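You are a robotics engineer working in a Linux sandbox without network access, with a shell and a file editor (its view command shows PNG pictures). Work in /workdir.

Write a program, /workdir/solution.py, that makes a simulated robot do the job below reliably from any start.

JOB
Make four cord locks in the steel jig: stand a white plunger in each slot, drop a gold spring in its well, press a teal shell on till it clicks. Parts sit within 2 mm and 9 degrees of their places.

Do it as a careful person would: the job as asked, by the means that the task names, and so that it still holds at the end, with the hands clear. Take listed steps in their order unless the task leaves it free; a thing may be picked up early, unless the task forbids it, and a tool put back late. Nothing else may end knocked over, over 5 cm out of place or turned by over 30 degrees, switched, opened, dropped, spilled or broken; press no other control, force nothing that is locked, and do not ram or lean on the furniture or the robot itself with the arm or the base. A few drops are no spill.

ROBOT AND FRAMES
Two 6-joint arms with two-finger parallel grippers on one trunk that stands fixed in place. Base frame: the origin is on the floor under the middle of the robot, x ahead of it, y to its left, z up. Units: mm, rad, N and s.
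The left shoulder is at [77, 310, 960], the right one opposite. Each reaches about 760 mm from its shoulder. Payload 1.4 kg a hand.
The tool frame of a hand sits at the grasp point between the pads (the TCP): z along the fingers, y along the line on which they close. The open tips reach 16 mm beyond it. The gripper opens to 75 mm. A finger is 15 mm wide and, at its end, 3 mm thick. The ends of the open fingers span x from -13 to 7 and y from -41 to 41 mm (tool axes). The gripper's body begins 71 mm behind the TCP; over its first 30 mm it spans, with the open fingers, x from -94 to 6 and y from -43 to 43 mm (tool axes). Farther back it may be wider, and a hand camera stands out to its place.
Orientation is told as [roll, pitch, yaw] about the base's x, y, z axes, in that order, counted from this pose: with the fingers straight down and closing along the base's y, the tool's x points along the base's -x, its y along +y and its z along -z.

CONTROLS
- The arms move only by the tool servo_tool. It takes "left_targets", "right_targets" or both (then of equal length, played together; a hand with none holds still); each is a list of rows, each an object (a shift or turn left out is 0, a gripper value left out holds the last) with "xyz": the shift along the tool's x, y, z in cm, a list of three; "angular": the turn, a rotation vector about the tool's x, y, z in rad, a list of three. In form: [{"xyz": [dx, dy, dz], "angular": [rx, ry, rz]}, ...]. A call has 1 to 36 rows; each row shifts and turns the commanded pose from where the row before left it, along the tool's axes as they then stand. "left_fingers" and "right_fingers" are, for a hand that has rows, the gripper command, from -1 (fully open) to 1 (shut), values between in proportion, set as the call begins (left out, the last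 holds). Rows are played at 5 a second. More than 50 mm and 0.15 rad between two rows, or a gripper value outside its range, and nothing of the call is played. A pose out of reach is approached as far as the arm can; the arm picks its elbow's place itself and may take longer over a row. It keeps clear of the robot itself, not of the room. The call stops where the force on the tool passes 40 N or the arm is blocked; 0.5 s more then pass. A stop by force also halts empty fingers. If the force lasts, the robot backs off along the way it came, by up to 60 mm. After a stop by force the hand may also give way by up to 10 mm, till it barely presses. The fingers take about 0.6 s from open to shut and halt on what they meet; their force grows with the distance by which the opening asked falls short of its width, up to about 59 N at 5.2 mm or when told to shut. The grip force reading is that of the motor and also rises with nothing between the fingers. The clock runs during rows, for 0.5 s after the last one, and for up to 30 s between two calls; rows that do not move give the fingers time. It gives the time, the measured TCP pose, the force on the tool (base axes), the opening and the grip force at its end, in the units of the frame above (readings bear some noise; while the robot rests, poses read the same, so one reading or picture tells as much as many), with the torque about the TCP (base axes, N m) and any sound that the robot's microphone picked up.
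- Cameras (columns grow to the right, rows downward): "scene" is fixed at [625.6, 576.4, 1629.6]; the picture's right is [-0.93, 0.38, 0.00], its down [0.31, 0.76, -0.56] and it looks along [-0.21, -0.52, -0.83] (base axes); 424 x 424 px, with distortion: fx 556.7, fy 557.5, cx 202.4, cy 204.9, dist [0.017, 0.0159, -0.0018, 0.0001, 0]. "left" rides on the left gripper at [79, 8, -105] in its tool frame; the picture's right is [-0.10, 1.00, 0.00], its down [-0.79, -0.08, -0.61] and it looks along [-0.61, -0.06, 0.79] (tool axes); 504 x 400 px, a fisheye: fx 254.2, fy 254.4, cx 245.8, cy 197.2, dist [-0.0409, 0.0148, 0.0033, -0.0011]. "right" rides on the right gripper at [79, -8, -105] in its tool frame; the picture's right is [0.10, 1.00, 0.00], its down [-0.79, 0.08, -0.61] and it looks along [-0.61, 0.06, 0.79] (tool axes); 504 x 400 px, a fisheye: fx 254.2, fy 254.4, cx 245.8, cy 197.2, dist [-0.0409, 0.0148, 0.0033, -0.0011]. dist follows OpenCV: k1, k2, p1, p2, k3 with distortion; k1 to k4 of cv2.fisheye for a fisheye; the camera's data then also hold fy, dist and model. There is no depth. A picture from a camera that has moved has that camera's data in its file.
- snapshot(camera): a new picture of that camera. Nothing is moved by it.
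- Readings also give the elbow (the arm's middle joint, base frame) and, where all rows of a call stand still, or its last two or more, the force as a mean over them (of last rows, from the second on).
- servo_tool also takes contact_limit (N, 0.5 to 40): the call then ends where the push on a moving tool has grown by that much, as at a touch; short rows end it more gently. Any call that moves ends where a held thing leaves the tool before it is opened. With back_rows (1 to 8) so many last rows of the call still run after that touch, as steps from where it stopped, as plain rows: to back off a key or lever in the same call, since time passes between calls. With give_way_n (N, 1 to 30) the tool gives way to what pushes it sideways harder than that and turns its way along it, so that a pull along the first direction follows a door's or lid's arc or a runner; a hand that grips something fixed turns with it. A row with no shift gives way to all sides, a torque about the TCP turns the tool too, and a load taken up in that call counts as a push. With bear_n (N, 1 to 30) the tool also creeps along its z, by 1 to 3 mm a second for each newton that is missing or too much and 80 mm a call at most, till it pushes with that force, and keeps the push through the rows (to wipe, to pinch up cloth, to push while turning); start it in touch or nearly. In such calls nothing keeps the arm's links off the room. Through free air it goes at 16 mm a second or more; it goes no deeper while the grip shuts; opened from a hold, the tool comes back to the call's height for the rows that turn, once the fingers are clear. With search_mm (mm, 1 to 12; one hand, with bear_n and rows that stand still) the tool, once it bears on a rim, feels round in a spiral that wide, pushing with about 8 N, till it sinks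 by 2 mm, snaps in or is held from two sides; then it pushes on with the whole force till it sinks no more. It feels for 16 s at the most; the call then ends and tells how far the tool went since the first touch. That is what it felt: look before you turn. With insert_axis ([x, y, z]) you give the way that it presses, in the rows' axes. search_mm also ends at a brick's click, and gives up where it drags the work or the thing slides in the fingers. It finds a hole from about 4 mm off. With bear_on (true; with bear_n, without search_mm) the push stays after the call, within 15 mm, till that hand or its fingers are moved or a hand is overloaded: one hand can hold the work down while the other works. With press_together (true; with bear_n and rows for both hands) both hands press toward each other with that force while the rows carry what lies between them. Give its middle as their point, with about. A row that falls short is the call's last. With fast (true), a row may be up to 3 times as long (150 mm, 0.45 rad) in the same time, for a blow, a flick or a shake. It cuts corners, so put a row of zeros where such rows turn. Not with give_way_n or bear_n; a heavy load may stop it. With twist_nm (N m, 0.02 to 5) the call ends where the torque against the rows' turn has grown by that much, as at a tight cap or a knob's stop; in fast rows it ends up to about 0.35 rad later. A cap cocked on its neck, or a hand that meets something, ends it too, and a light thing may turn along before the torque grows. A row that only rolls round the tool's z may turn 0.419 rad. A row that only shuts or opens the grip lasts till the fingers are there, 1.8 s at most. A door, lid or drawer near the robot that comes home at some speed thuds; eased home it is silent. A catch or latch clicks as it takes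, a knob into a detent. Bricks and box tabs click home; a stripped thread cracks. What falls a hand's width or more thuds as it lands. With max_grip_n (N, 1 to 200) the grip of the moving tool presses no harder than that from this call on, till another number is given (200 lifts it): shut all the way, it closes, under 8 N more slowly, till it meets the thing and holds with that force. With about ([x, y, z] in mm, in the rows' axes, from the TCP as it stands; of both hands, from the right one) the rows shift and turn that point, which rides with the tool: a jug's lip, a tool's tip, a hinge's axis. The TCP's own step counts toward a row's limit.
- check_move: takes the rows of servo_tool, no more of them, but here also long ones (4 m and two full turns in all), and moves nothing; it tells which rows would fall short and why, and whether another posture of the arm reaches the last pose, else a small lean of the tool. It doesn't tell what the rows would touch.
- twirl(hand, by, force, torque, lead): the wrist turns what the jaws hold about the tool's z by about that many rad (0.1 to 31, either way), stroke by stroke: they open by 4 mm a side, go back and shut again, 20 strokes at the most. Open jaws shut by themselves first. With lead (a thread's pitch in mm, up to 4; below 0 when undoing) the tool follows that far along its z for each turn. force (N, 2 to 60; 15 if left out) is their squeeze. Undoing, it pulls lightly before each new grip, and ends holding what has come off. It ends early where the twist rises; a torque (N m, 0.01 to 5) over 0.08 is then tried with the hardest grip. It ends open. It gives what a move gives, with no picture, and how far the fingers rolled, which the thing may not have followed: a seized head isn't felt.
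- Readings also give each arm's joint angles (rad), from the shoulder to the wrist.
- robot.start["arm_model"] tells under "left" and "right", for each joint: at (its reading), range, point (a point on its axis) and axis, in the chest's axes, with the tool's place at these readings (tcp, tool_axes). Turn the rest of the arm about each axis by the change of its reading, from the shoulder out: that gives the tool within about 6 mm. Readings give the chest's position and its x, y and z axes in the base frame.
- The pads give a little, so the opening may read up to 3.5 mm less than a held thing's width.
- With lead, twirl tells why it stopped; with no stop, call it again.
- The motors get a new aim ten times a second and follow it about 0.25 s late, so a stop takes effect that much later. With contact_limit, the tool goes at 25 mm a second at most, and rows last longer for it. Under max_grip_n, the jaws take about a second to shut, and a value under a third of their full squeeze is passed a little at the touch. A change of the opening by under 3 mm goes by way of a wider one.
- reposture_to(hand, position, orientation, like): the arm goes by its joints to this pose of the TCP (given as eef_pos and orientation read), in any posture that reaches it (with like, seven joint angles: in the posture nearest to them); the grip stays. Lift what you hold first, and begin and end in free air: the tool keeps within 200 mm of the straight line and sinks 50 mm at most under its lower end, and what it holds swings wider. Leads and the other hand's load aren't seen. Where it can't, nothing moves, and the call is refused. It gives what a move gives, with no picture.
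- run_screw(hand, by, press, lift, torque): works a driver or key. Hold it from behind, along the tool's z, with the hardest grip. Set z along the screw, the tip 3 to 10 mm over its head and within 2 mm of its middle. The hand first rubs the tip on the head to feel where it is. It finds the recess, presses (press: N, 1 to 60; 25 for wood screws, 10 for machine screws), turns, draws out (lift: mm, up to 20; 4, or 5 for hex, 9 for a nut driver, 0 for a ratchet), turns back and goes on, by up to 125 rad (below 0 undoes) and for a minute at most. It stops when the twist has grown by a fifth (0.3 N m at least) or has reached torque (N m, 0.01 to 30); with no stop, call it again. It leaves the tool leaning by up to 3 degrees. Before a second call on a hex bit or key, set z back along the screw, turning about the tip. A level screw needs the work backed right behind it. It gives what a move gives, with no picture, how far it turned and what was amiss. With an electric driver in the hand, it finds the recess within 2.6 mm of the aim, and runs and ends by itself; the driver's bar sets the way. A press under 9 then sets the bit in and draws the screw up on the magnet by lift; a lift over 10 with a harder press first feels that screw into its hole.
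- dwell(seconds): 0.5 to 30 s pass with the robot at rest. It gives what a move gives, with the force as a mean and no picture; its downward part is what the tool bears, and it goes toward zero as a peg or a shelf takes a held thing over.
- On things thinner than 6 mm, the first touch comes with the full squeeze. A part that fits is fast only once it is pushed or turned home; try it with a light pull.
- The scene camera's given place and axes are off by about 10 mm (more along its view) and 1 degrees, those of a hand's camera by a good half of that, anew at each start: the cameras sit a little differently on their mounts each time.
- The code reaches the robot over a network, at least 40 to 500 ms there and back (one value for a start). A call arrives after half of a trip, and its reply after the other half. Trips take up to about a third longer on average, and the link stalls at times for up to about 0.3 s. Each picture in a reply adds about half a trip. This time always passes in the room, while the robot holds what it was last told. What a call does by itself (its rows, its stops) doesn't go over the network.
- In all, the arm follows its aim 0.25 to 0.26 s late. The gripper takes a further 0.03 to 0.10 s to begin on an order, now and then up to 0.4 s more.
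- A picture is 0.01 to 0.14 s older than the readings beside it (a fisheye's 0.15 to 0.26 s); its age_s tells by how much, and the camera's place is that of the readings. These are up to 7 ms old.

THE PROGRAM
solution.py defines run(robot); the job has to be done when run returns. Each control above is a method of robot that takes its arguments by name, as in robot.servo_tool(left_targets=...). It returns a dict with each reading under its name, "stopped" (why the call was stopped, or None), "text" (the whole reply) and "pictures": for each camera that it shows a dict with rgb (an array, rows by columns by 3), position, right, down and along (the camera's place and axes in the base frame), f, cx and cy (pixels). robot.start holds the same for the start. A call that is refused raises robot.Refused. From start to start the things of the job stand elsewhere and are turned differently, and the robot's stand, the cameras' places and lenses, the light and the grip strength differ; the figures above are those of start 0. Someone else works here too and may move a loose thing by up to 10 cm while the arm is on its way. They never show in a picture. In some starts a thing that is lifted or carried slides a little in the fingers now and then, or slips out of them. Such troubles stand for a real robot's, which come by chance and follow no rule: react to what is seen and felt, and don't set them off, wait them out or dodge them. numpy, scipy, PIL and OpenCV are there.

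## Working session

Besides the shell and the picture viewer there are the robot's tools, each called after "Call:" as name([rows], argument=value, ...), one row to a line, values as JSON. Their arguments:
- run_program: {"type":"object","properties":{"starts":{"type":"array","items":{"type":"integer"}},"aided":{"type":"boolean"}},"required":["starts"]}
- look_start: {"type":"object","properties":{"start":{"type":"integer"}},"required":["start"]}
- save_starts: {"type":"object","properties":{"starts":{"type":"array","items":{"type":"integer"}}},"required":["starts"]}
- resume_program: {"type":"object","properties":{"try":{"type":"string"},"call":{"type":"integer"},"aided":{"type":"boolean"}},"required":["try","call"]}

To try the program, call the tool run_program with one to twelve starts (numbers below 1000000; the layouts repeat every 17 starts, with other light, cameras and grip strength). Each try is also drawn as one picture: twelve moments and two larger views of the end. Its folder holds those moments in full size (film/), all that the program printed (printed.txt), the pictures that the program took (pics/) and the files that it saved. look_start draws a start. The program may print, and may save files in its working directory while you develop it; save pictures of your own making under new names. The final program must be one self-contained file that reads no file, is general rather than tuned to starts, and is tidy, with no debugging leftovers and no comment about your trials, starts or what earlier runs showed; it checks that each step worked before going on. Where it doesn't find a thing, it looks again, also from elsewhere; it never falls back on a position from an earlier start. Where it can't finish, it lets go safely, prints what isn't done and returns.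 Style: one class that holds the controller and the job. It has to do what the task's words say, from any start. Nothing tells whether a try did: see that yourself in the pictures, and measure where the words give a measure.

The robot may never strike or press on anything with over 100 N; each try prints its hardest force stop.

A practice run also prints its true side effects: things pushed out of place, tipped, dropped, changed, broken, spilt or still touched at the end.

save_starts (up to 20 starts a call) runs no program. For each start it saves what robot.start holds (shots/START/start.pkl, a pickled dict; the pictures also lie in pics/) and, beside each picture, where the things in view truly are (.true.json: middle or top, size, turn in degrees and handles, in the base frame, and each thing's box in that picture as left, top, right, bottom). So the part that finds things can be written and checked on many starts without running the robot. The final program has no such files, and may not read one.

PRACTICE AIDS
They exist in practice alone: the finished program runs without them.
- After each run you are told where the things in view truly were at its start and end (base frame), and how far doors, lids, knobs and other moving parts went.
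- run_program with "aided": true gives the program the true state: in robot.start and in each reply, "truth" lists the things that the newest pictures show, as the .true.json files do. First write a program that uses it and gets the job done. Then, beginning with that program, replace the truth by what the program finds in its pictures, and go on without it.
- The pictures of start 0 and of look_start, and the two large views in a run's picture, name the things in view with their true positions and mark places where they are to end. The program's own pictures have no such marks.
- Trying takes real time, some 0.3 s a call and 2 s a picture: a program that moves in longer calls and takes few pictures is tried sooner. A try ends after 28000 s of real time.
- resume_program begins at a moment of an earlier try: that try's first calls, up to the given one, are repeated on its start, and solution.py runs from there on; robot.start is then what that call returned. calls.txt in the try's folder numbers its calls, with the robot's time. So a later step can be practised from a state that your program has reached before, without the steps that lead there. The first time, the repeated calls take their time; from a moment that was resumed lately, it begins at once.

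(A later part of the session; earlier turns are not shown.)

View /workdir/pics/m.png

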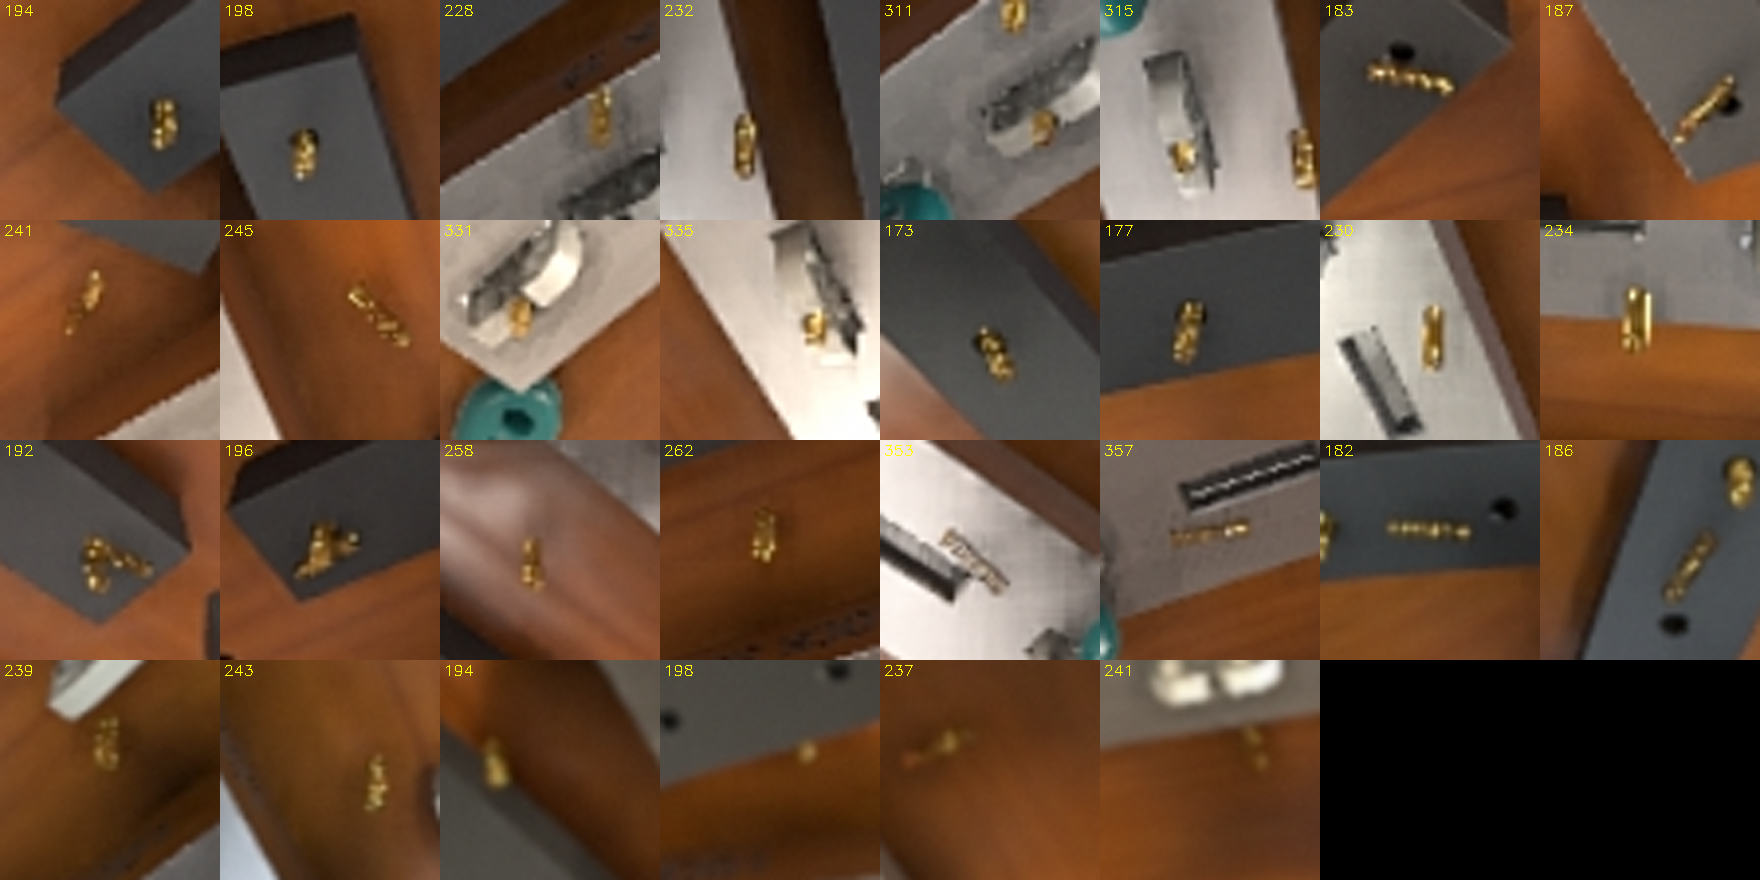

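```bash
cd /workdir; python3 drops.py plunger 36; cp pics/m.png pics/m1.png; python3 drops.py shell 44; python3 -c "
import cv2,numpy as np
cv2.imwrite('pics/m.png',np.vstack([cv2.imread('pics/m1.png'),cv2.imread('pics/m.png')]))"; for s in 35 38 42 46; do grep -B5 'fixture is not' runs/012_start$s/dev.txt | grep -E 'look|!!!' | cut -c1-140; done
```

```text
35 holder [334. 197. 790.] [167, 169, 171, 173] (array([331., 183., 765.]), 97.0, 150)
36 holder [341. 189. 810.] [151, 153, 155, 157] (array([352., 188., 763.]), -84.0, 9)
36 jig [405. -32. 801.] [361, 363, 365, 367] (array([405., -32., 764.]), -93.0, 90)
38 holder [394. 284. 805.] [147, 149, 151, 153] (array([384., 300., 761.]), 176.0, 90)
38 jig [249. 181. 799.] [323, 325, 327, 329] (array([260., 186., 764.]), 99.0, 90)
41 holder [315. 186. 798.] [162, 164, 166, 168] (array([295., 239., 762.]), -63.0, 0)
41 jig [365.  17. 797.] [386, 388, 390, 392] (array([358.,  16., 764.]), -97.0, 90)
42 holder [389. 103. 807.] [160, 162] (array([438., 163., 762.]), -84.0, 0)
42 jig [456.  15. 806.] [337, 339, 341, 343] (array([472.,  10., 764.]), -91.0, 90)
46 holder [339. 256. 790.] [152, 154, 156, 158] (array([349., 240., 765.]), 74.0, 151)
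46 jig [407.  33. 790.] [266, 268, 270, 272] (array([426.,  24., 764.]), 91.0, 90)
35 table [436. -69. 818.] [255, 257, 259, 261] (array([412., -73., 746.]), -41.0, 90)
35 jig [421. -22. 821.] [282, 284, 286, 288] (array([418., -29., 775.]), -90.0, 10)
36 holder [ 414. -264.  788.] [211, 213, 215, 217] (array([ 425., -264.,  763.]), -73.0, 20)
36 table [ 409. -118.  802.] [272, 274, 276, 278] (array([ 451., -126.,  746.]), 113.0, 90)
36 jig [406.  59. 812.] [302, 304, 306, 308] (array([419.,  60., 774.]), 90.0, 13)
38 holder [362. -43. 780.] [201, 203, 205, 207] (array([365., -39., 763.]), -78.0, 0)
38 table [344. 152. 814.] [260, 262, 264, 266] (array([396., 170., 746.]), -117.0, 90)
38 jig [244. 321. 807.] [289, 291, 293, 295] (array([245., 324., 774.]), 92.0, 0)
41 holder [ 325. -158.  805.] [222, 224, 226, 228] (array([ 325., -159.,  762.]), -74.0, 57)
41 table [377. -38. 809.] [289, 291, 293, 295] (array([379., -35., 773.]), -89.0, 0)
41 jig [362.  64. 814.] [322, 324, 326, 328] (array([365.,  63., 774.]), 92.0, 0)
42 holder [ 472. -212.  790.] [210, 212, 214, 216] (array([ 474., -217.,  763.]), -93.0, 0)
42 table [ 501. -144.  820.] [266, 268, 270, 272] (array([ 506., -151.,  752.]), -91.0, 0)
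42 jig [459. -77. 813.] [295, 297, 299, 301] (array([465., -83., 774.]), -89.0, 0)
  look 204 r shell she!:0.13/1.7,0.00/1.7 jig:0.98/2.2 spr:0.96/0.9 0.3s 
  look 206 r shell she!:0.00/0.3,0.00/0.3 jig:0.98/0.8 spr:0.97/0.7 0.2s 
!!! SETBACK shell holder the shell fixture is not where it was
  look 299 l spring spr!:0.57/1.1,0.57/1.1 plu:0.98/1.0 she:0.96/0.4 0.2s 
  look 301 l spring spr!:0.57/0.7,0.57/0.7 plu:0.99/0.3 she:0.97/0.3 0.2s 
!!! SETBACK spring jig the spring fixture is not where it was
  look 312 r spring jig:0.91/1.0 0.1s 
  look 313 r spring jig:0.90/1.0 0.1s 
!!! SETBACK spring jig the spring fixture is not where it was
  look 162 l spring spr!:0.57/1.0,0.57/1.0 jig:0.92/1.4 plu:0.98/0.7 0.3s 
  look 164 l spring spr!:0.57/0.7,0.57/0.7 jig:0.87/1.0 plu:0.98/0.5 0.2s 
  look 166 l None jig:0.98/2.5 she!:0.48/0.6 spr:0.91/0.3 0.6s 
!!! SETBACK spring holder the spring fixture is not where it was
  look 170 l shell she:0.62/2.3,0.62/2.3 0.1s 
  look 172 l shell she!:0.45/2.4,0.45/2.4 0.1s 
  look 173 l shell she!:0.47/2.5,0.47/2.5 0.1s 
!!! SETBACK shell holder the shell fixture is not where it was
  look 204 l shell she:0.60/2.2,0.60/2.2 0.2s 
  look 206 l shell she!:0.47/2.1,0.47/2.1 0.1s 
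  look 207 l shell she!:0.46/2.1,0.46/2.1 0.3s 
!!! SETBACK shell table the shell fixture is not where it was
  look 211 l shell she:0.66/1.7,0.66/1.7 0.1s 
  look 213 l shell she!:0.49/1.9,0.49/1.9 0.2s 
  look 214 l shell she!:0.48/1.9,0.48/1.9 0.1s 
!!! SETBACK shell jig the shell fixture is not where it was
```

View /workdir/pics/m.png

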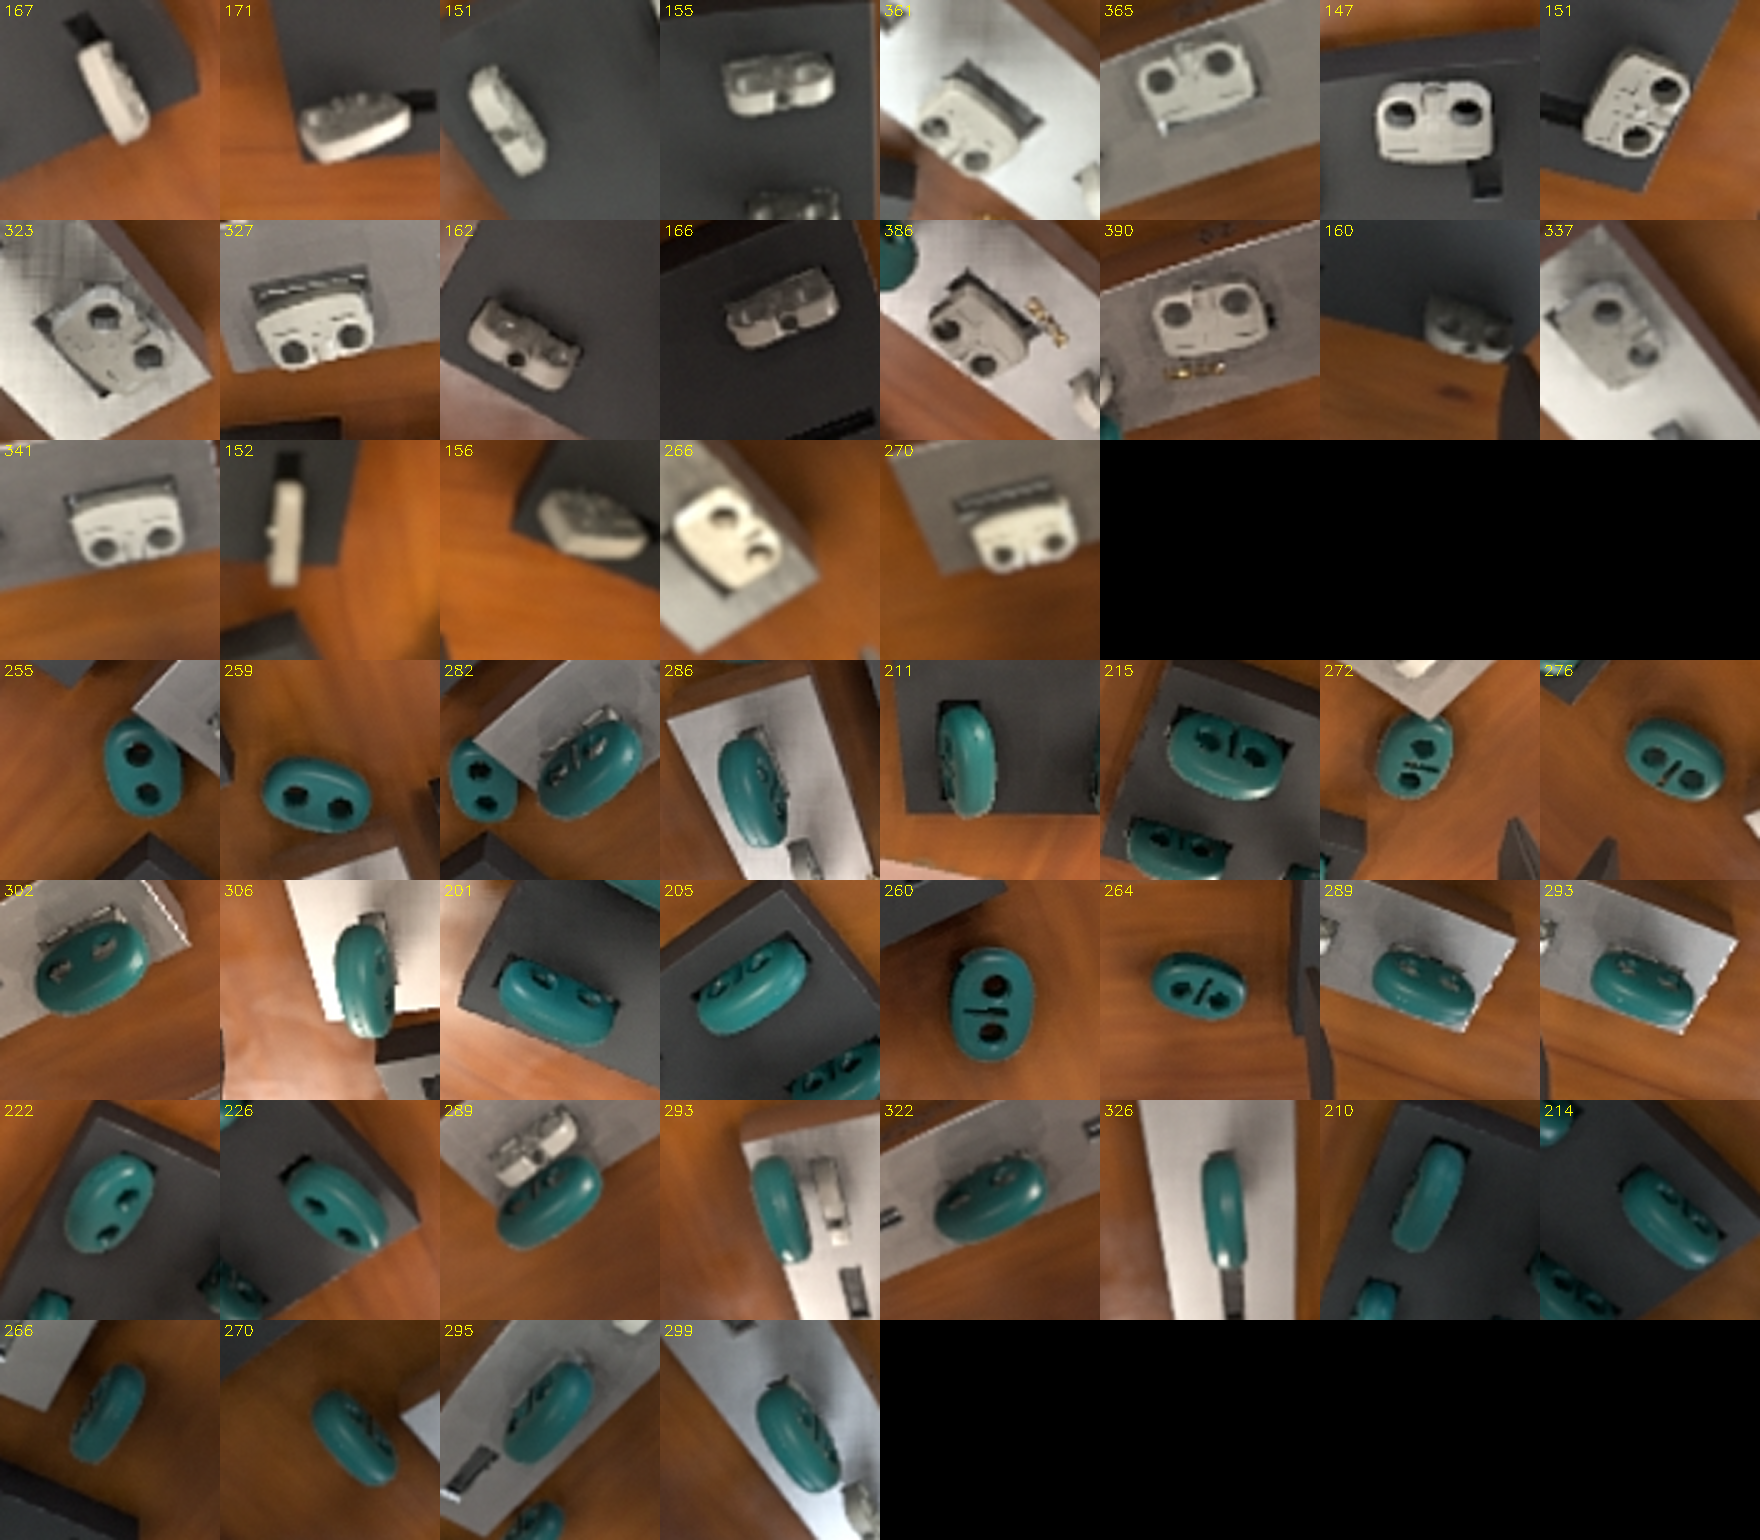

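```bash
cd /workdir; ls; wc -l src/*; cat src/a_head.py src/b_core.py
```

```text
build.sh
dev.py
drops.py
ed.py
errs.py
ev.py
ev2.py
job.py
kin.py
lay.py
lay2.py
mk.sh
mont.py
o1.py
o2.py
off.py
pics
reach.py
runs
shots
solution.py
src
start0
t1.py
t10.py
t11.py
t12.py
t13.py
t14.py
t15.py
t16.py
t17.py
t2.py
t3.py
t4.py
t5.py
t6.py
t7.py
t8.py
t9.py
v1.py
v2.py
v3.py
v4.py
vis.py
x1.py
x2.py
x3.py
x4.py
xbase.py
xcommon.py
  157 src/a_head.py
  114 src/b_core.py
  126 src/c_vision.py
  107 src/d_filter.py
  109 src/e_search.py
  112 src/f_motion.py
   48 src/g_plan.py
  184 src/h_steps.py
  957 total
"""Assemble four cord locks in the steel jig, guided by the hand cameras.

Lengths are in mm and angles in rad. A pose is a pair (position, 3x3 axes). "Read" poses are what
the motors report; "true" poses are the filter's estimate of where the hand really is.
"""
from itertools import permutations
from types import SimpleNamespace

import cv2
import numpy as np
from scipy import ndimage
from scipy.spatial.transform import Rotation

HANDS = ("left", "right")
SIDE = {"left": 1.0, "right": -1.0}
JOINTS = [0, 1, 3, 4, 5, 6]
UP = np.array([0.0, 0.0, 1.0])
FINGERS_DOWN = np.diag([-1.0, 1.0, -1.0])
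MAX_OPENING = 75.0
TIP = 16.0  # how far the fingertips reach beyond the TCP
GRIP = np.array([1.0, 0.0, 13.0])  # the point between the fingertips by which a part is held
TRAVEL = 128.0  # height of the TCP over the table between fixtures
TILTS = (0.17, 0.26, 0.35, 0.44, 0.53, 0.61, 0.68)  # tilting the fingers outward lengthens the reach
ELBOW = SimpleNamespace(least=0.55, travel=0.8, good=1.05)  # a nearly straight arm is unsteady
TABLE_GUESS = 740.0  # only the starting value of the filter

# Length, width, height, and the places of the slots or pockets.
POCKETS = [(x, y) for x in (-30.0, 30.0) for y in (-24.0, 24.0)]
FIXTURES = {
    "jig": (188.0, 44.0, 20.6, [(x, 0.0) for x in (-69.0, -23.0, 23.0, 69.0)]),
    "plunger": (110.0, 84.0, 18.0, POCKETS),
    "spring": (140.0, 30.0, 18.0, [(x, 0.0) for x in (-54.0, -18.0, 18.0, 54.0)]),
    "shell": (110.0, 84.0, 18.0, POCKETS),
}

# Length, width and height of a part, and the depth of its pocket.
PARTS = {"plunger": (26.0, 6.0, 19.0, 6.0), "spring": (4.0, 4.0, 16.0, 6.0), "shell": (35.0, 11.0, 24.0, 7.0)}
SEATED = {"plunger": -5.5, "spring": 2.4, "shell": 0.2}  # height of a fitted part's foot over the jig's top
ENTRY = {"plunger": 0.0, "spring": 13.5, "shell": 18.4}  # the same height where it begins to go on
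GRIP_HEIGHT = {"plunger": 14.0, "spring": 13.5, "shell": 18.0}  # where a part is held, over its foot
PECKS = ((0, 0), (0, 0), (0, 0.9), (0, -0.9), (1.5, 0), (-1.5, 0), (0, 1.8), (0, -1.8))  # aims along and across a slot

# Places (x, y, z) and headings from which the left hand looks over the table; the right one mirrors them.
LOOKOUTS = ((300, 280, 900, 0.2), (400, 200, 880, 0.0), (330, 60, 880, -0.5), (260, 60, 900, 0.3))
MORE_LOOKOUTS = ((470, 200, 900, -0.5), (480, 290, 900, 0.0), (470, 80, 900, 0.3), (400, 340, 900, -0.8),
                 (350, 180, 900, 0.8), (280, 180, 900, -0.8), (420, 0, 900, -0.9), (450, 160, 950, 0.0))
SLOT = (28.5, 8.5)  # mouth of a slot in the jig
SIGHT = 480.0  # farthest distance at which a fixture is measured

# A fixture's top edges, foot edges and slot edges: their weights, and by how many pixels blur and
# glare may shift them outward, all alike and side by side.
EDGE_WEIGHT = (1.0, 0.1, 0.5)
EDGE_BIAS = ((0.4, 0.15), (0.5, 0.5), (0.5, 0.4))

# Filter state: for each arm its camera mount, joint offsets, sag and a local remainder;
# then x, y and yaw of each fixture, and the table's height.
ARM_SPREAD = np.r_[[2.0] * 3, [0.008] * 3, [0.03] * 6, [0.01] * 4, [0.8] * 3, [0.004] * 3]
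ARM_STATE = {"left": np.arange(0, 22), "right": np.arange(22, 44)}
FIXTURE_STATE = {name: np.arange(44 + 3 * i, 47 + 3 * i) for i, name in enumerate(FIXTURES)}
TABLE_STATE = 56


def turn(vector):
    """Rotation matrix of a rotation vector."""
    return cv2.Rodrigues(np.asarray(vector, float))[0]


def turn_of(matrix):
    """Rotation vector of a rotation matrix."""
    return Rotation.from_matrix(matrix).as_rotvec()


def tool_axes(heading, tilt=0.0):
    """Fingers down, the camera looking toward heading, the tips swung that way by tilt."""
    return turn(heading * UP) @ turn([0.0, -tilt, 0.0]) @ FINGERS_DOWN


def grip_pose(point, heading, tilt):
    """The tool's pose that has its gripping point here."""
    axes = tool_axes(heading, tilt)
    return point - axes @ GRIP, axes


def raised(pose, height):
    return pose[0] + height * UP, pose[1]


def unit(vectors):
    return vectors / (np.linalg.norm(vectors, axis=-1, keepdims=True) + 1e-12)


def compose(frame, pose):
    """A pose that is told in a frame, in that frame's own surroundings."""
    return frame[0] + frame[1] @ pose[0], frame[1] @ pose[1]


def relative(pose, frame):
    """A pose told in another pose's frame."""
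    return frame[1].T @ (pose[0] - frame[0]), frame[1].T @ pose[1]


def distance(pose, other):
    """How far apart two poses are, with a turn counted at a lever of 200 mm."""
    return np.linalg.norm(pose[0] - other[0]) + 200 * np.linalg.norm(turn_of(pose[1] @ other[1].T))


def outline(length, width, step=4.0):
    """Points on a level rectangle about the origin, with their tangents and outward normals."""
    points, tangents, normals = [], [], []
    for axis, half, offset in ((0, length / 2, width / 2), (1, width / 2, length / 2)):
        for sign in (-1.0, 1.0):
            tangent, normal = np.eye(3)[axis], sign * np.eye(3)[1 - axis]
            for along in np.linspace(2 - half, half - 2, max(2, int(2 * half / step))):
                points.append(along * tangent + offset * normal)
                tangents.append(tangent)
                normals.append(normal)
    return np.array(points), np.array(tangents), np.array(normals)


def finger_thickness(z):
    """Thickness of a finger's front face at the tool's z."""
    return np.interp(z, [-55.0, -13.0, TIP], [24.4, 6.5, 1.3])


def sample(image, pixels):
    """Bilinear samples of an image at an array of (column, row) pairs."""
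    flat = np.asarray(pixels, np.float32).reshape(-1, pixels.shape[-2], 2)
    values = cv2.remap(image, flat[..., 0], flat[..., 1], cv2.INTER_LINEAR, borderMode=cv2.BORDER_REPLICATE)
    return values.reshape(pixels.shape[:-1] + image.shape[2:])


def edge_field(image, blur):
    """Doubled direction of the colour edges as two channels; weak edges count less."""
    smooth = cv2.GaussianBlur(image, (0, 0), blur)
    gx, gy = (cv2.Sobel(smooth, cv2.CV_32F, dx, 1 - dx) / 8 for dx in (1, 0))
    xx, yy, xy = (gx * gx).sum(-1), (gy * gy).sum(-1), (gx * gy).sum(-1)
    return np.stack([xx - yy, 2 * xy], -1) / (xx + yy + 30.0)[..., None]


def part_colour(name, colours, plate):
    """Which of these colours may be the named part's, seen against a plate of that colour."""
    red, green, blue = np.moveaxis(colours * (plate.mean() + 20) / (plate + 20), -1, 0)
    if name == "shell":
        return (green > 1.3 * red + 10) & (blue > red + 8) & (green > 0.8 * blue)
    if name == "spring":
        return (green > 1.25 * blue + 8) & (red > 0.9 * green) & (green > 0.68 * red)
    return (np.minimum(red, blue) > plate.mean() + 20) & (blue > 0.7 * red)


class Setback(Exception):
    """A step that did not work out."""


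class Slip(Setback):
    """The held part has left the fingers."""


class CordLockJob:
    def __init__(self, robot):
        self.robot = robot
        self.reading = robot.start
        self.arms = {hand: self.build_arm(hand) for hand in HANDS}
        self.state = np.zeros(TABLE_STATE + 1)
        self.state[TABLE_STATE] = TABLE_GUESS
        self.spread = np.diag(np.r_[ARM_SPREAD, ARM_SPREAD, np.ones(12), 6.0] ** 2)
        self.found = set()
        self.stages = [0] * 4
        self.stock = {name: [0, 1, 2, 3] for name in PARTS}

    # ---------------------------------------------------------------- kinematics

    def build_arm(self, hand):
        start = self.robot.start
        model, chest = start["arm_model"][hand], np.array(start["chest position"])
        arm = SimpleNamespace(
            at=np.array(model["at"])[JOINTS], limits=np.array(model["range"])[JOINTS],
            points=np.array(model["point"])[JOINTS] + chest, axes=unit(np.array(model["axis"])[JOINTS]),
            tool=(np.array(model["tcp"]) + chest, Rotation.from_matrix(np.array(model["tool_axes"]).T).as_matrix()))
        (tcp, axes), joint_axes, arm.upright = self.chain(arm, np.array([0, 0, 1, 1, 1, 0]) * np.pi / 2)
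        arm.limits[2, 0] = ELBOW.least
        arm.signs = np.sign([joint_axes[0, 2], joint_axes[4, 0], joint_axes[5, 2]])
        arm.wrist = axes.T @ (np.r_[arm.upright[5, :2], arm.upright[4, 2]] - tcp)
        arm.held = arm.last_view = None
        arm.command = position, axes = self.read_pose(hand)
        picture = start["pictures"][hand]
        camera_axes = Rotation.from_matrix(np.array([picture[key] for key in ("right", "down", "along")]).T)
        arm.mount = axes.T @ (picture["position"] - position), axes.T @ camera_axes.as_matrix()
        return arm

    @staticmethod
    def chain(arm, angles):
        """The tool's pose at these joint angles, with each joint's axis and a point on it."""
        axes, shift, joint_axes, points = np.eye(3), np.zeros(3), [], []
        for axis, point, change in zip(arm.axes, arm.points, angles - arm.at):
            joint_axes.append(axes @ axis)
            points.append(axes @ point + shift)
            step = turn(axis * change)
            shift, axes = shift + axes @ (point - step @ point), axes @ step
        return (axes @ arm.tool[0] + shift, axes @ arm.tool[1]), np.array(joint_axes), np.array(points)

    def solve(self, hand, pose):
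        """Joint angles for a pose, and the margin (rad) to the nearest limit; below 0 if out of reach."""
        arm = self.arms[hand]
        base, shoulder, elbow, wrist, knuckle = arm.upright[:5]
        centre = pose[0] + pose[1] @ arm.wrist - base
        azimuth = np.arctan2(centre[1], centre[0])
        pitch, roll, spin = Rotation.from_matrix(turn(-azimuth * UP) @ pose[1] @ FINGERS_DOWN).as_euler("YXZ")
        drop, forearm = wrist[2] - knuckle[2], wrist - elbow
        out = np.hypot(*centre[:2]) - (shoulder[0] - base[0]) + drop * np.sin(pitch)
        up = centre[2] + base[2] - shoulder[2] + drop * np.cos(pitch)
        upper, lower = elbow[2] - shoulder[2], np.linalg.norm(forearm)
        cosine = (out ** 2 + up ** 2 - upper ** 2 - lower ** 2) / (2 * upper * lower)
        bend = np.arccos(np.clip(cosine, -1, 1))
        lean = np.arctan2(out, up) - np.arctan2(lower * np.sin(bend), upper + lower * np.cos(bend))
        fold = bend + np.arctan2(forearm[2], forearm[0])
        angles = np.array([azimuth * arm.signs[0], lean, fold, np.pi + pitch - lean - fold,
                           np.pi / 2 + roll * arm.signs[1], spin * arm.signs[2]])
        return angles, np.min(np.r_[angles - arm.limits[:, 0], arm.limits[:, 1] - angles]) - 0.03 - max(0.0, cosine - 1)

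    def read_pose(self, hand):
        axes = Rotation.from_euler("xyz", self.reading[hand + "_orientation"]).as_matrix() @ FINGERS_DOWN
        return np.array(self.reading[hand + "_eef_pos"], float), axes

    def posture(self, hand, read):
        """Joint angles of a read pose, and the weight's leverage on the four joints that sag."""
        angles = self.solve(hand, read)[0]
        (tcp, axes), joint_axes, points = self.chain(self.arms[hand], angles)
        weights = ((points[2], 1.5, 2), (points[3], 1.0, 3), (tcp + axes @ [-44.0, 0.0, -120.0], 1.0, 6))
        levers = [sum(mass * (centre - points[j]) for centre, mass, link in weights if link > j) for j in range(1, 5)]
        return angles, (np.cross(levers, -UP) * joint_axes[1:5]).sum(1) / 100

    def tool_at(self, hand, posture, state):
        """True pose of the tool in a posture, for one value of the filter's state."""
        errors = state[ARM_STATE[hand]]
        angles = posture[0] + errors[6:12] + np.r_[0, errors[12:16] * posture[1], 0]
        position, axes = compose(self.chain(self.arms[hand], angles)[0], (errors[:3], turn(errors[3:6])))
        return position + errors[16:19], turn(errors[19:22]) @ axes

    def camera_at(self, hand, posture, state):
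        return compose(self.tool_at(hand, posture, state), self.arms[hand].mount)

    def true_pose(self, hand, read=None):
        return self.tool_at(hand, self.posture(hand, read or self.read_pose(hand)), self.state)

    def read_for(self, hand, true):
        """What the motors will read when the tool truly has this pose."""
        read = true
        for _ in range(4):
            position, axes = self.true_pose(hand, read)
            model_position, model_axes = self.chain(self.arms[hand], self.solve(hand, read)[0])[0]
            read = model_position + true[0] - position, true[1] @ axes.T @ model_axes
        return read

    # ---------------------------------------------------------------- fixtures

    def fixture_pose(self, name, state=None):
        """Middle of a fixture's top face, and its axes."""
        state = self.state if state is None else state
        x, y, yaw = state[FIXTURE_STATE[name]]
        return np.array([x, y, state[TABLE_STATE] + FIXTURES[name][2]]), turn(yaw * UP)

    def seat(self, name, index, height=0.0):
        """The point this high over the mouth of a slot or pocket."""
        centre, axes = self.fixture_pose(name)
        return centre + axes @ np.r_[FIXTURES[name][3][index], height]

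    def loosen(self, name, shift, angle):
        """Allow for a fixture having been nudged."""
        index = FIXTURE_STATE[name]
        self.spread[index, index] += np.array([shift, shift, angle]) ** 2
```

```bash
cd /workdir; cat src/c_vision.py src/d_filter.py
```

```text
    # ---------------------------------------------------------------- pictures

    def make_view(self, hand, picture):
        read = self.read_pose(hand)
        view = SimpleNamespace(
            hand=hand, image=np.asarray(picture["rgb"], np.float32), read=read, posture=self.posture(hand, read),
            opening=self.reading[hand + "_opening"], focal=np.array([picture["f"], picture["fy"]]),
            centre=np.array([picture["cx"], picture["cy"]]), dist=np.array(picture["dist"]), seen={})
        self.mask_gripper(view)
        return view

    @staticmethod
    def project(view, camera, points):
        """Fisheye pixels of points, for a camera pose in the same frame."""
        local = (points - camera[0]) @ camera[1]
        radius = np.hypot(local[..., 0], local[..., 1]) + 1e-9
        angle = np.arctan2(radius, local[..., 2])
        angle = angle * np.polyval(np.r_[view.dist[::-1], 1.0], angle ** 2)
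        return local[..., :2] * (angle / radius)[..., None] * view.focal + view.centre

    @staticmethod
    def rays(view, camera, pixels):
        plane = (np.asarray(pixels, float) - view.centre) / view.focal
        radius = np.linalg.norm(plane, axis=-1, keepdims=True) + 1e-9
        angle = radius
        for _ in range(6):
            angle = radius / np.polyval(np.r_[view.dist[::-1], 1.0], angle ** 2)
        return np.concatenate([plane / radius * np.sin(angle), np.cos(angle)], -1) @ camera[1].T

    def fill_hull(self, mask, view, camera, points, value=0, margin=0):
        hull = cv2.convexHull(np.round(self.project(view, camera, np.array(points)) * 8).astype(np.int32))
        cv2.fillConvexPoly(mask, hull, value, shift=3)
        if margin:
            cv2.polylines(mask, [hull], True, value, 2 * margin + 1, shift=3)

    def mask_gripper(self, view):
        """Mark the pixels that show the room, not the gripper or the lens's rim."""
        view.free = np.zeros(view.image.shape[:2], np.uint8)
        cv2.circle(view.free, tuple(int(c) for c in view.centre), 262, 1, -1)
        view.free[[0, 1, -2, -1]] = view.free[:, [0, 1, -2, -1]] = 0
        camera = self.arms[view.hand].mount
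        backs = {TIP: -6.0, -13.0: -22.0, -55.0: -70.0}
        for sign in (-1, 1):
            for levels in ((TIP, -13.0), (-13.0, -55.0)):
                corners = [(x, sign * (view.opening / 2 + y), z) for z in levels for x in (7.0, backs[z])
                           for y in (0.0, finger_thickness(z))]
                self.fill_hull(view.free, view, camera, corners, margin=3)
        wide = max(50.0, view.opening / 2 + 26)
        body = [(x, y, z) for x in (8.0, -90.0) for y in np.linspace(-wide, wide, 7) for z in (-54.0, -150.0)]
        self.fill_hull(view.free, view, camera, body, margin=3)
        if held := self.arms[view.hand].held:
            corners = np.mgrid[-0.5:1, -0.5:1, 0:2].reshape(3, -1).T * PARTS[held.name][:3]
            self.fill_hull(view.free, view, camera, held.pose[0] + corners @ held.pose[1].T, margin=3)

    @staticmethod
    def is_free(mask, pixels):
        columns, rows = np.moveaxis(np.round(pixels).astype(int), -1, 0)
        return mask[np.clip(rows, 0, mask.shape[0] - 1), np.clip(columns, 0, mask.shape[1] - 1)] > 0

    def find_edges(self, view, camera, edges, reach):
        """For each edge point, the strongest colour step within reach pixels across the edge."""
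        points, tangents, normals = edges
        pixels = self.project(view, camera, points)
        along = unit(self.project(view, camera, points + 0.1 * tangents) - pixels)
        across = along[:, ::-1] * [1, -1]
        across *= np.sign(((self.project(view, camera, points + 0.1 * normals) - pixels) * across).sum(1))[:, None]
        offsets = np.arange(-reach - 2, reach + 2.01, 0.25)
        line = pixels[:, None] + offsets[:, None] * across[:, None]
        profile = np.mean([sample(view.image, line + a * along[:, None]) for a in (-1.5, -0.5, 0.5, 1.5)], 0)
        slope = 4 * np.linalg.norm(ndimage.gaussian_filter1d(profile, 2.4, axis=1, order=1, mode="nearest"), axis=2)
        peaks = (slope >= np.roll(slope, 1, 1)) & (slope > np.roll(slope, -1, 1)) & (np.abs(offsets) <= reach)
        best = np.argmax(peaks * np.sqrt(slope) * np.exp(-0.5 * (offsets / reach) ** 2), 1)
        rows, index = np.arange(len(best)), np.clip(best, 1, len(offsets) - 2)
        before, peak, after = (slope[rows, index + k] for k in (-1, 0, 1))
        offset = offsets[index] + 0.125 * (before - after) / np.minimum(before - 2 * peak + after, -1e-6)
        return pixels + np.where(best > 0, offset, 0)[:, None] * across, across, np.where(best > 0, peak, 0.0)

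    def calibrate_fingers(self, views):
        """Place a hand's camera relative to its fingertips, from pictures at different openings."""
        arm = self.arms[views[0].hand]
        levels = np.r_[np.arange(12.0, -11, -2), np.arange(-17.0, -48, -4)]
        models = []
        for view in views:
            points, tangents, normals = [], [], []
            for sign in (-1, 1):
                for z in levels:
                    points.append((7.0, sign * (view.opening / 2 + finger_thickness(z)), z))
                    tangents.append((0.0, sign * (finger_thickness(z + 1) - finger_thickness(z)), 1.0))
                    normals.append((0.0, sign, 0.0))
                points += [(5.5, sign * (view.opening / 2 + 0.9), TIP)] * 3
                tangents += [(0.0, 1.0, 0.0)] * 3
                normals += [(1.0, 0.0, 1.0)] * 3
            models.append([np.array(part, float) for part in (points, tangents, normals)])

        def mount(change):
            return turn(change[3:]) @ (arm.mount[0] + change[:3]), turn(change[3:]) @ arm.mount[1]

        steps = np.arange(-15.0, 15.1, 1.0)
        shifts = np.stack(np.meshgrid(steps, steps, steps[::2]), -1).reshape(-1, 3) @ arm.mount[1].T
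        score = -np.linalg.norm(shifts, axis=1) * 0.002
        for view, (points, tangents, _) in zip(views, models):
            along = self.project(view, arm.mount, points + tangents) - self.project(view, arm.mount, points)
            angle = 2 * np.arctan2(along[:, 0], -along[:, 1])
            field = sample(edge_field(view.image, 1.0), self.project(view, arm.mount, points - shifts[:, None]))
            score = score + (field[..., 0] * np.cos(angle) + field[..., 1] * np.sin(angle)).mean(1) / len(views)
        change, prior = np.r_[shifts[np.argmax(score)], 0, 0, 0], np.diag(1 / np.repeat([8.0, 0.008], 3) ** 2)
        for reach in (4, 3, 2, 2):
            marks = [self.find_edges(view, mount(change), model, reach) for view, model in zip(views, models)]
            strength = np.concatenate([np.minimum(mark[2] / 15, 1) ** 2 for mark in marks])

            def misses(value):
                return np.concatenate([((self.project(view, mount(value), model[0]) - mark[0]) * mark[1]).sum(1)
                                       for view, model, mark in zip(views, models, marks)])

            for _ in range(3):
                miss = misses(change)
                slopes = np.stack([(misses(change + h) - miss) / h.sum() for h in np.diag([.01] * 3 + [1e-4] * 3)], 1)
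                weighted = slopes.T * strength / (1 + (miss / (reach / 4)) ** 2) ** 2 / 0.5 ** 2
                change = change - np.linalg.solve(weighted @ slopes + prior, weighted @ miss + prior @ change)
        if np.mean((np.abs(misses(change)) < 0.8) & (strength > 0.1)) < 0.55:
            return False
        arm.mount = mount(change)
        for view in views:
            self.mask_gripper(view)
        return True

    # ---------------------------------------------------------------- filter

    def drift(self, view):
        """Forget the part of the arm's error that holds only near the last look."""
        arm, index = self.arms[view.hand], ARM_STATE[view.hand][16:]
        way = distance(view.read, arm.last_view.read) if arm.last_view else np.inf
        keep = 0.9 * np.exp(-way / 80)
        load = max(1.0, abs(self.push(view.hand)) / 4)
        self.state[index] *= keep
        self.spread[index] *= keep
        self.spread[:, index] *= keep
        self.spread[index, index] += (load ** 2 - keep ** 2) * ARM_SPREAD[16:] ** 2
        view.followed = arm.last_view.matched or arm.last_view.followed if way < 110 else set()
        arm.last_view = view

    def camera_on(self, view, name, state):
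        """The camera's pose in a fixture's frame."""
        return relative(self.camera_at(view.hand, view.posture, state), self.fixture_pose(name, state))

    def standing(self, name):
        """Lower and upper corners of the parts that stand in a fixture, in its frame."""
        if name == "jig":
            items = [(kind, slot, SEATED[kind]) for slot in range(4) for kind in list(PARTS)[:self.stages[slot]]]
        else:
            items = [(name, pocket, -PARTS[name][3]) for pocket in self.stock[name]]
        half = {kind: np.array([size[0] / 2 + 1.5, size[1] / 2 + 1.5, 0]) for kind, size in PARTS.items()}
        return [(np.r_[FIXTURES[name][3][index], foot] - half[kind],
                 np.r_[FIXTURES[name][3][index], foot + PARTS[kind][2]] + half[kind]) for kind, index, foot in items]

    def visible_edges(self, view, name, camera):
        """The points on a fixture's edges that the camera can see; the outer ones stand against the table."""
        length, width, height, seats = FIXTURES[name]
        points, tangents, normals = outline(length, width)
        face = view.focal[0] * height * ((camera[0] - points) * normals).sum(1) / ((camera[0] - points) ** 2).sum(1)
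        thin = (face > 0.3) & (face < 5) & (name != "jig")
        top, foot = ~thin, thin | (face >= 5)
        parts = [(points[top], tangents[top], normals[top]), (points[foot] - height * UP, tangents[foot], normals[foot])]
        if name == "jig":
            points, tangents, normals = outline(*SLOT, step=2.0)
            for rim in (points + np.r_[seat, 0] for seat in seats):
                near = (unit(camera[0] - rim) * normals).sum(1) > 0.3
                parts.append((rim[near], tangents[near], normals[near]))
        edges = [np.concatenate([part[k] for part in parts]) for k in range(3)]
        kind = np.concatenate([np.full(len(part[0]), min(k, 2)) for k, part in enumerate(parts)])
        outer = kind == 1
        outer[:top.sum()] = face[top] < 5
        sides = np.c_[edges[2][:, :2] > 0, edges[2][:, :2] < 0]
        biases = np.hstack([np.c_[kind == k, sides * (kind == k)[:, None]] * np.repeat(EDGE_BIAS[k], [1, 4]) for k in range(3)])
        sight = camera[0] - edges[0]
        away = np.linalg.norm(sight, axis=1)
        shown = self.is_free(view.free, self.project(view, camera, edges[0])) & (away < SIGHT)
        for corners in self.standing(name):
            enter, leave = np.sort((np.array(corners)[:, None] - edges[0]) / (sight + 1e-9), 0)
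            shown &= np.maximum(enter.max(1), 0) > leave.min(1)
        return SimpleNamespace(model=[part[shown] for part in edges], kind=kind[shown], outer=outer[shown],
                               nearness=np.minimum(1, 200 / away[shown]) ** 2, biases=biases[shown])

    def fit(self, view, name, guess=None):
        """How well a fixture's edges match a picture, and the filter's state and spread that follow from them."""
        index = np.r_[ARM_STATE[view.hand], FIXTURE_STATE[name], TABLE_STATE]
        state = self.state.copy()
        if guess is not None:
            state[index[-4:]] = guess

        def twist(value):
            position, axes = relative(self.camera_on(view, name, value), base)
            return np.r_[position, turn_of(axes)]

        def misses(value):
            camera = base[0] + base[1] @ value[:3], base[1] @ turn(value[3:6])
            return ((self.project(view, camera, edges.model[0]) - marks) * across).sum(1) + biases @ value[6:]

        for reach in (7, 5, 3, 2, 2):
            base = self.camera_on(view, name, state)
            edges = self.visible_edges(view, name, base)
            weight, biases = np.array(EDGE_WEIGHT)[edges.kind] * edges.nearness, edges.biases
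            if len(weight) < 30:
                return 0.0, None
            marks, across, strength = self.find_edges(view, base, edges.model, reach)
            value = np.zeros(6 + biases.shape[1])
            one, lift = np.eye(len(value)), np.zeros((len(value), len(state)))
            lift[:6, index] = np.stack([twist(state + 1e-4 * h) for h in np.eye(len(state))[index]], 1) / 1e-4
            expected, spread = lift @ (self.state - state), lift @ self.spread @ lift.T
            spread[6:, 6:] = one[6:, 6:]
            for scale in (reach / 2, reach / 4, reach / 5):
                miss = misses(value)
                slopes = np.c_[np.stack([misses(value + h) - miss for h in 1e-4 * one[:6]], 1) / 1e-4, biases]
                weighted = slopes.T * weight * np.minimum(strength / 8, 1) ** 2 / (1 + (miss / scale) ** 2) ** 2 / 0.6 ** 2
                information = weighted @ slopes
                pull = np.linalg.solve(one + information @ spread, weighted @ (slopes @ (value - expected) - miss))
                value = expected + spread @ pull
            state = self.state + self.spread @ lift.T @ pull
        hits = (np.abs(misses(value)) < np.where(edges.kind == 1, 1.4, 0.9)) & (strength > 2.5)
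        ends, count = edges.model[2][:, 0] != 0, edges.nearness * np.where(edges.outer, 1.0, np.where(hits, 0.7, 0.2))
        credit = 2.0 * (name in view.followed)
        match = min(((count * hits)[side].sum() + credit) / (count[side].sum() + credit + 0.3) for side in (ends, ~ends))
        surprise = np.sqrt(pull @ spread @ pull)
        view.seen.setdefault(name, []).append((match, surprise))
        gain = self.spread @ lift.T
        after = self.spread - gain @ np.linalg.solve(one + information @ spread, information) @ gain.T
        return match - 0.1 * max(0.0, surprise - 4), (state, (after + after.T) / 2)

    def accept(self, fit, needed):
        if fit[0] >= needed:
            self.state, self.spread = fit[1]
        return fit[0] >= needed
```

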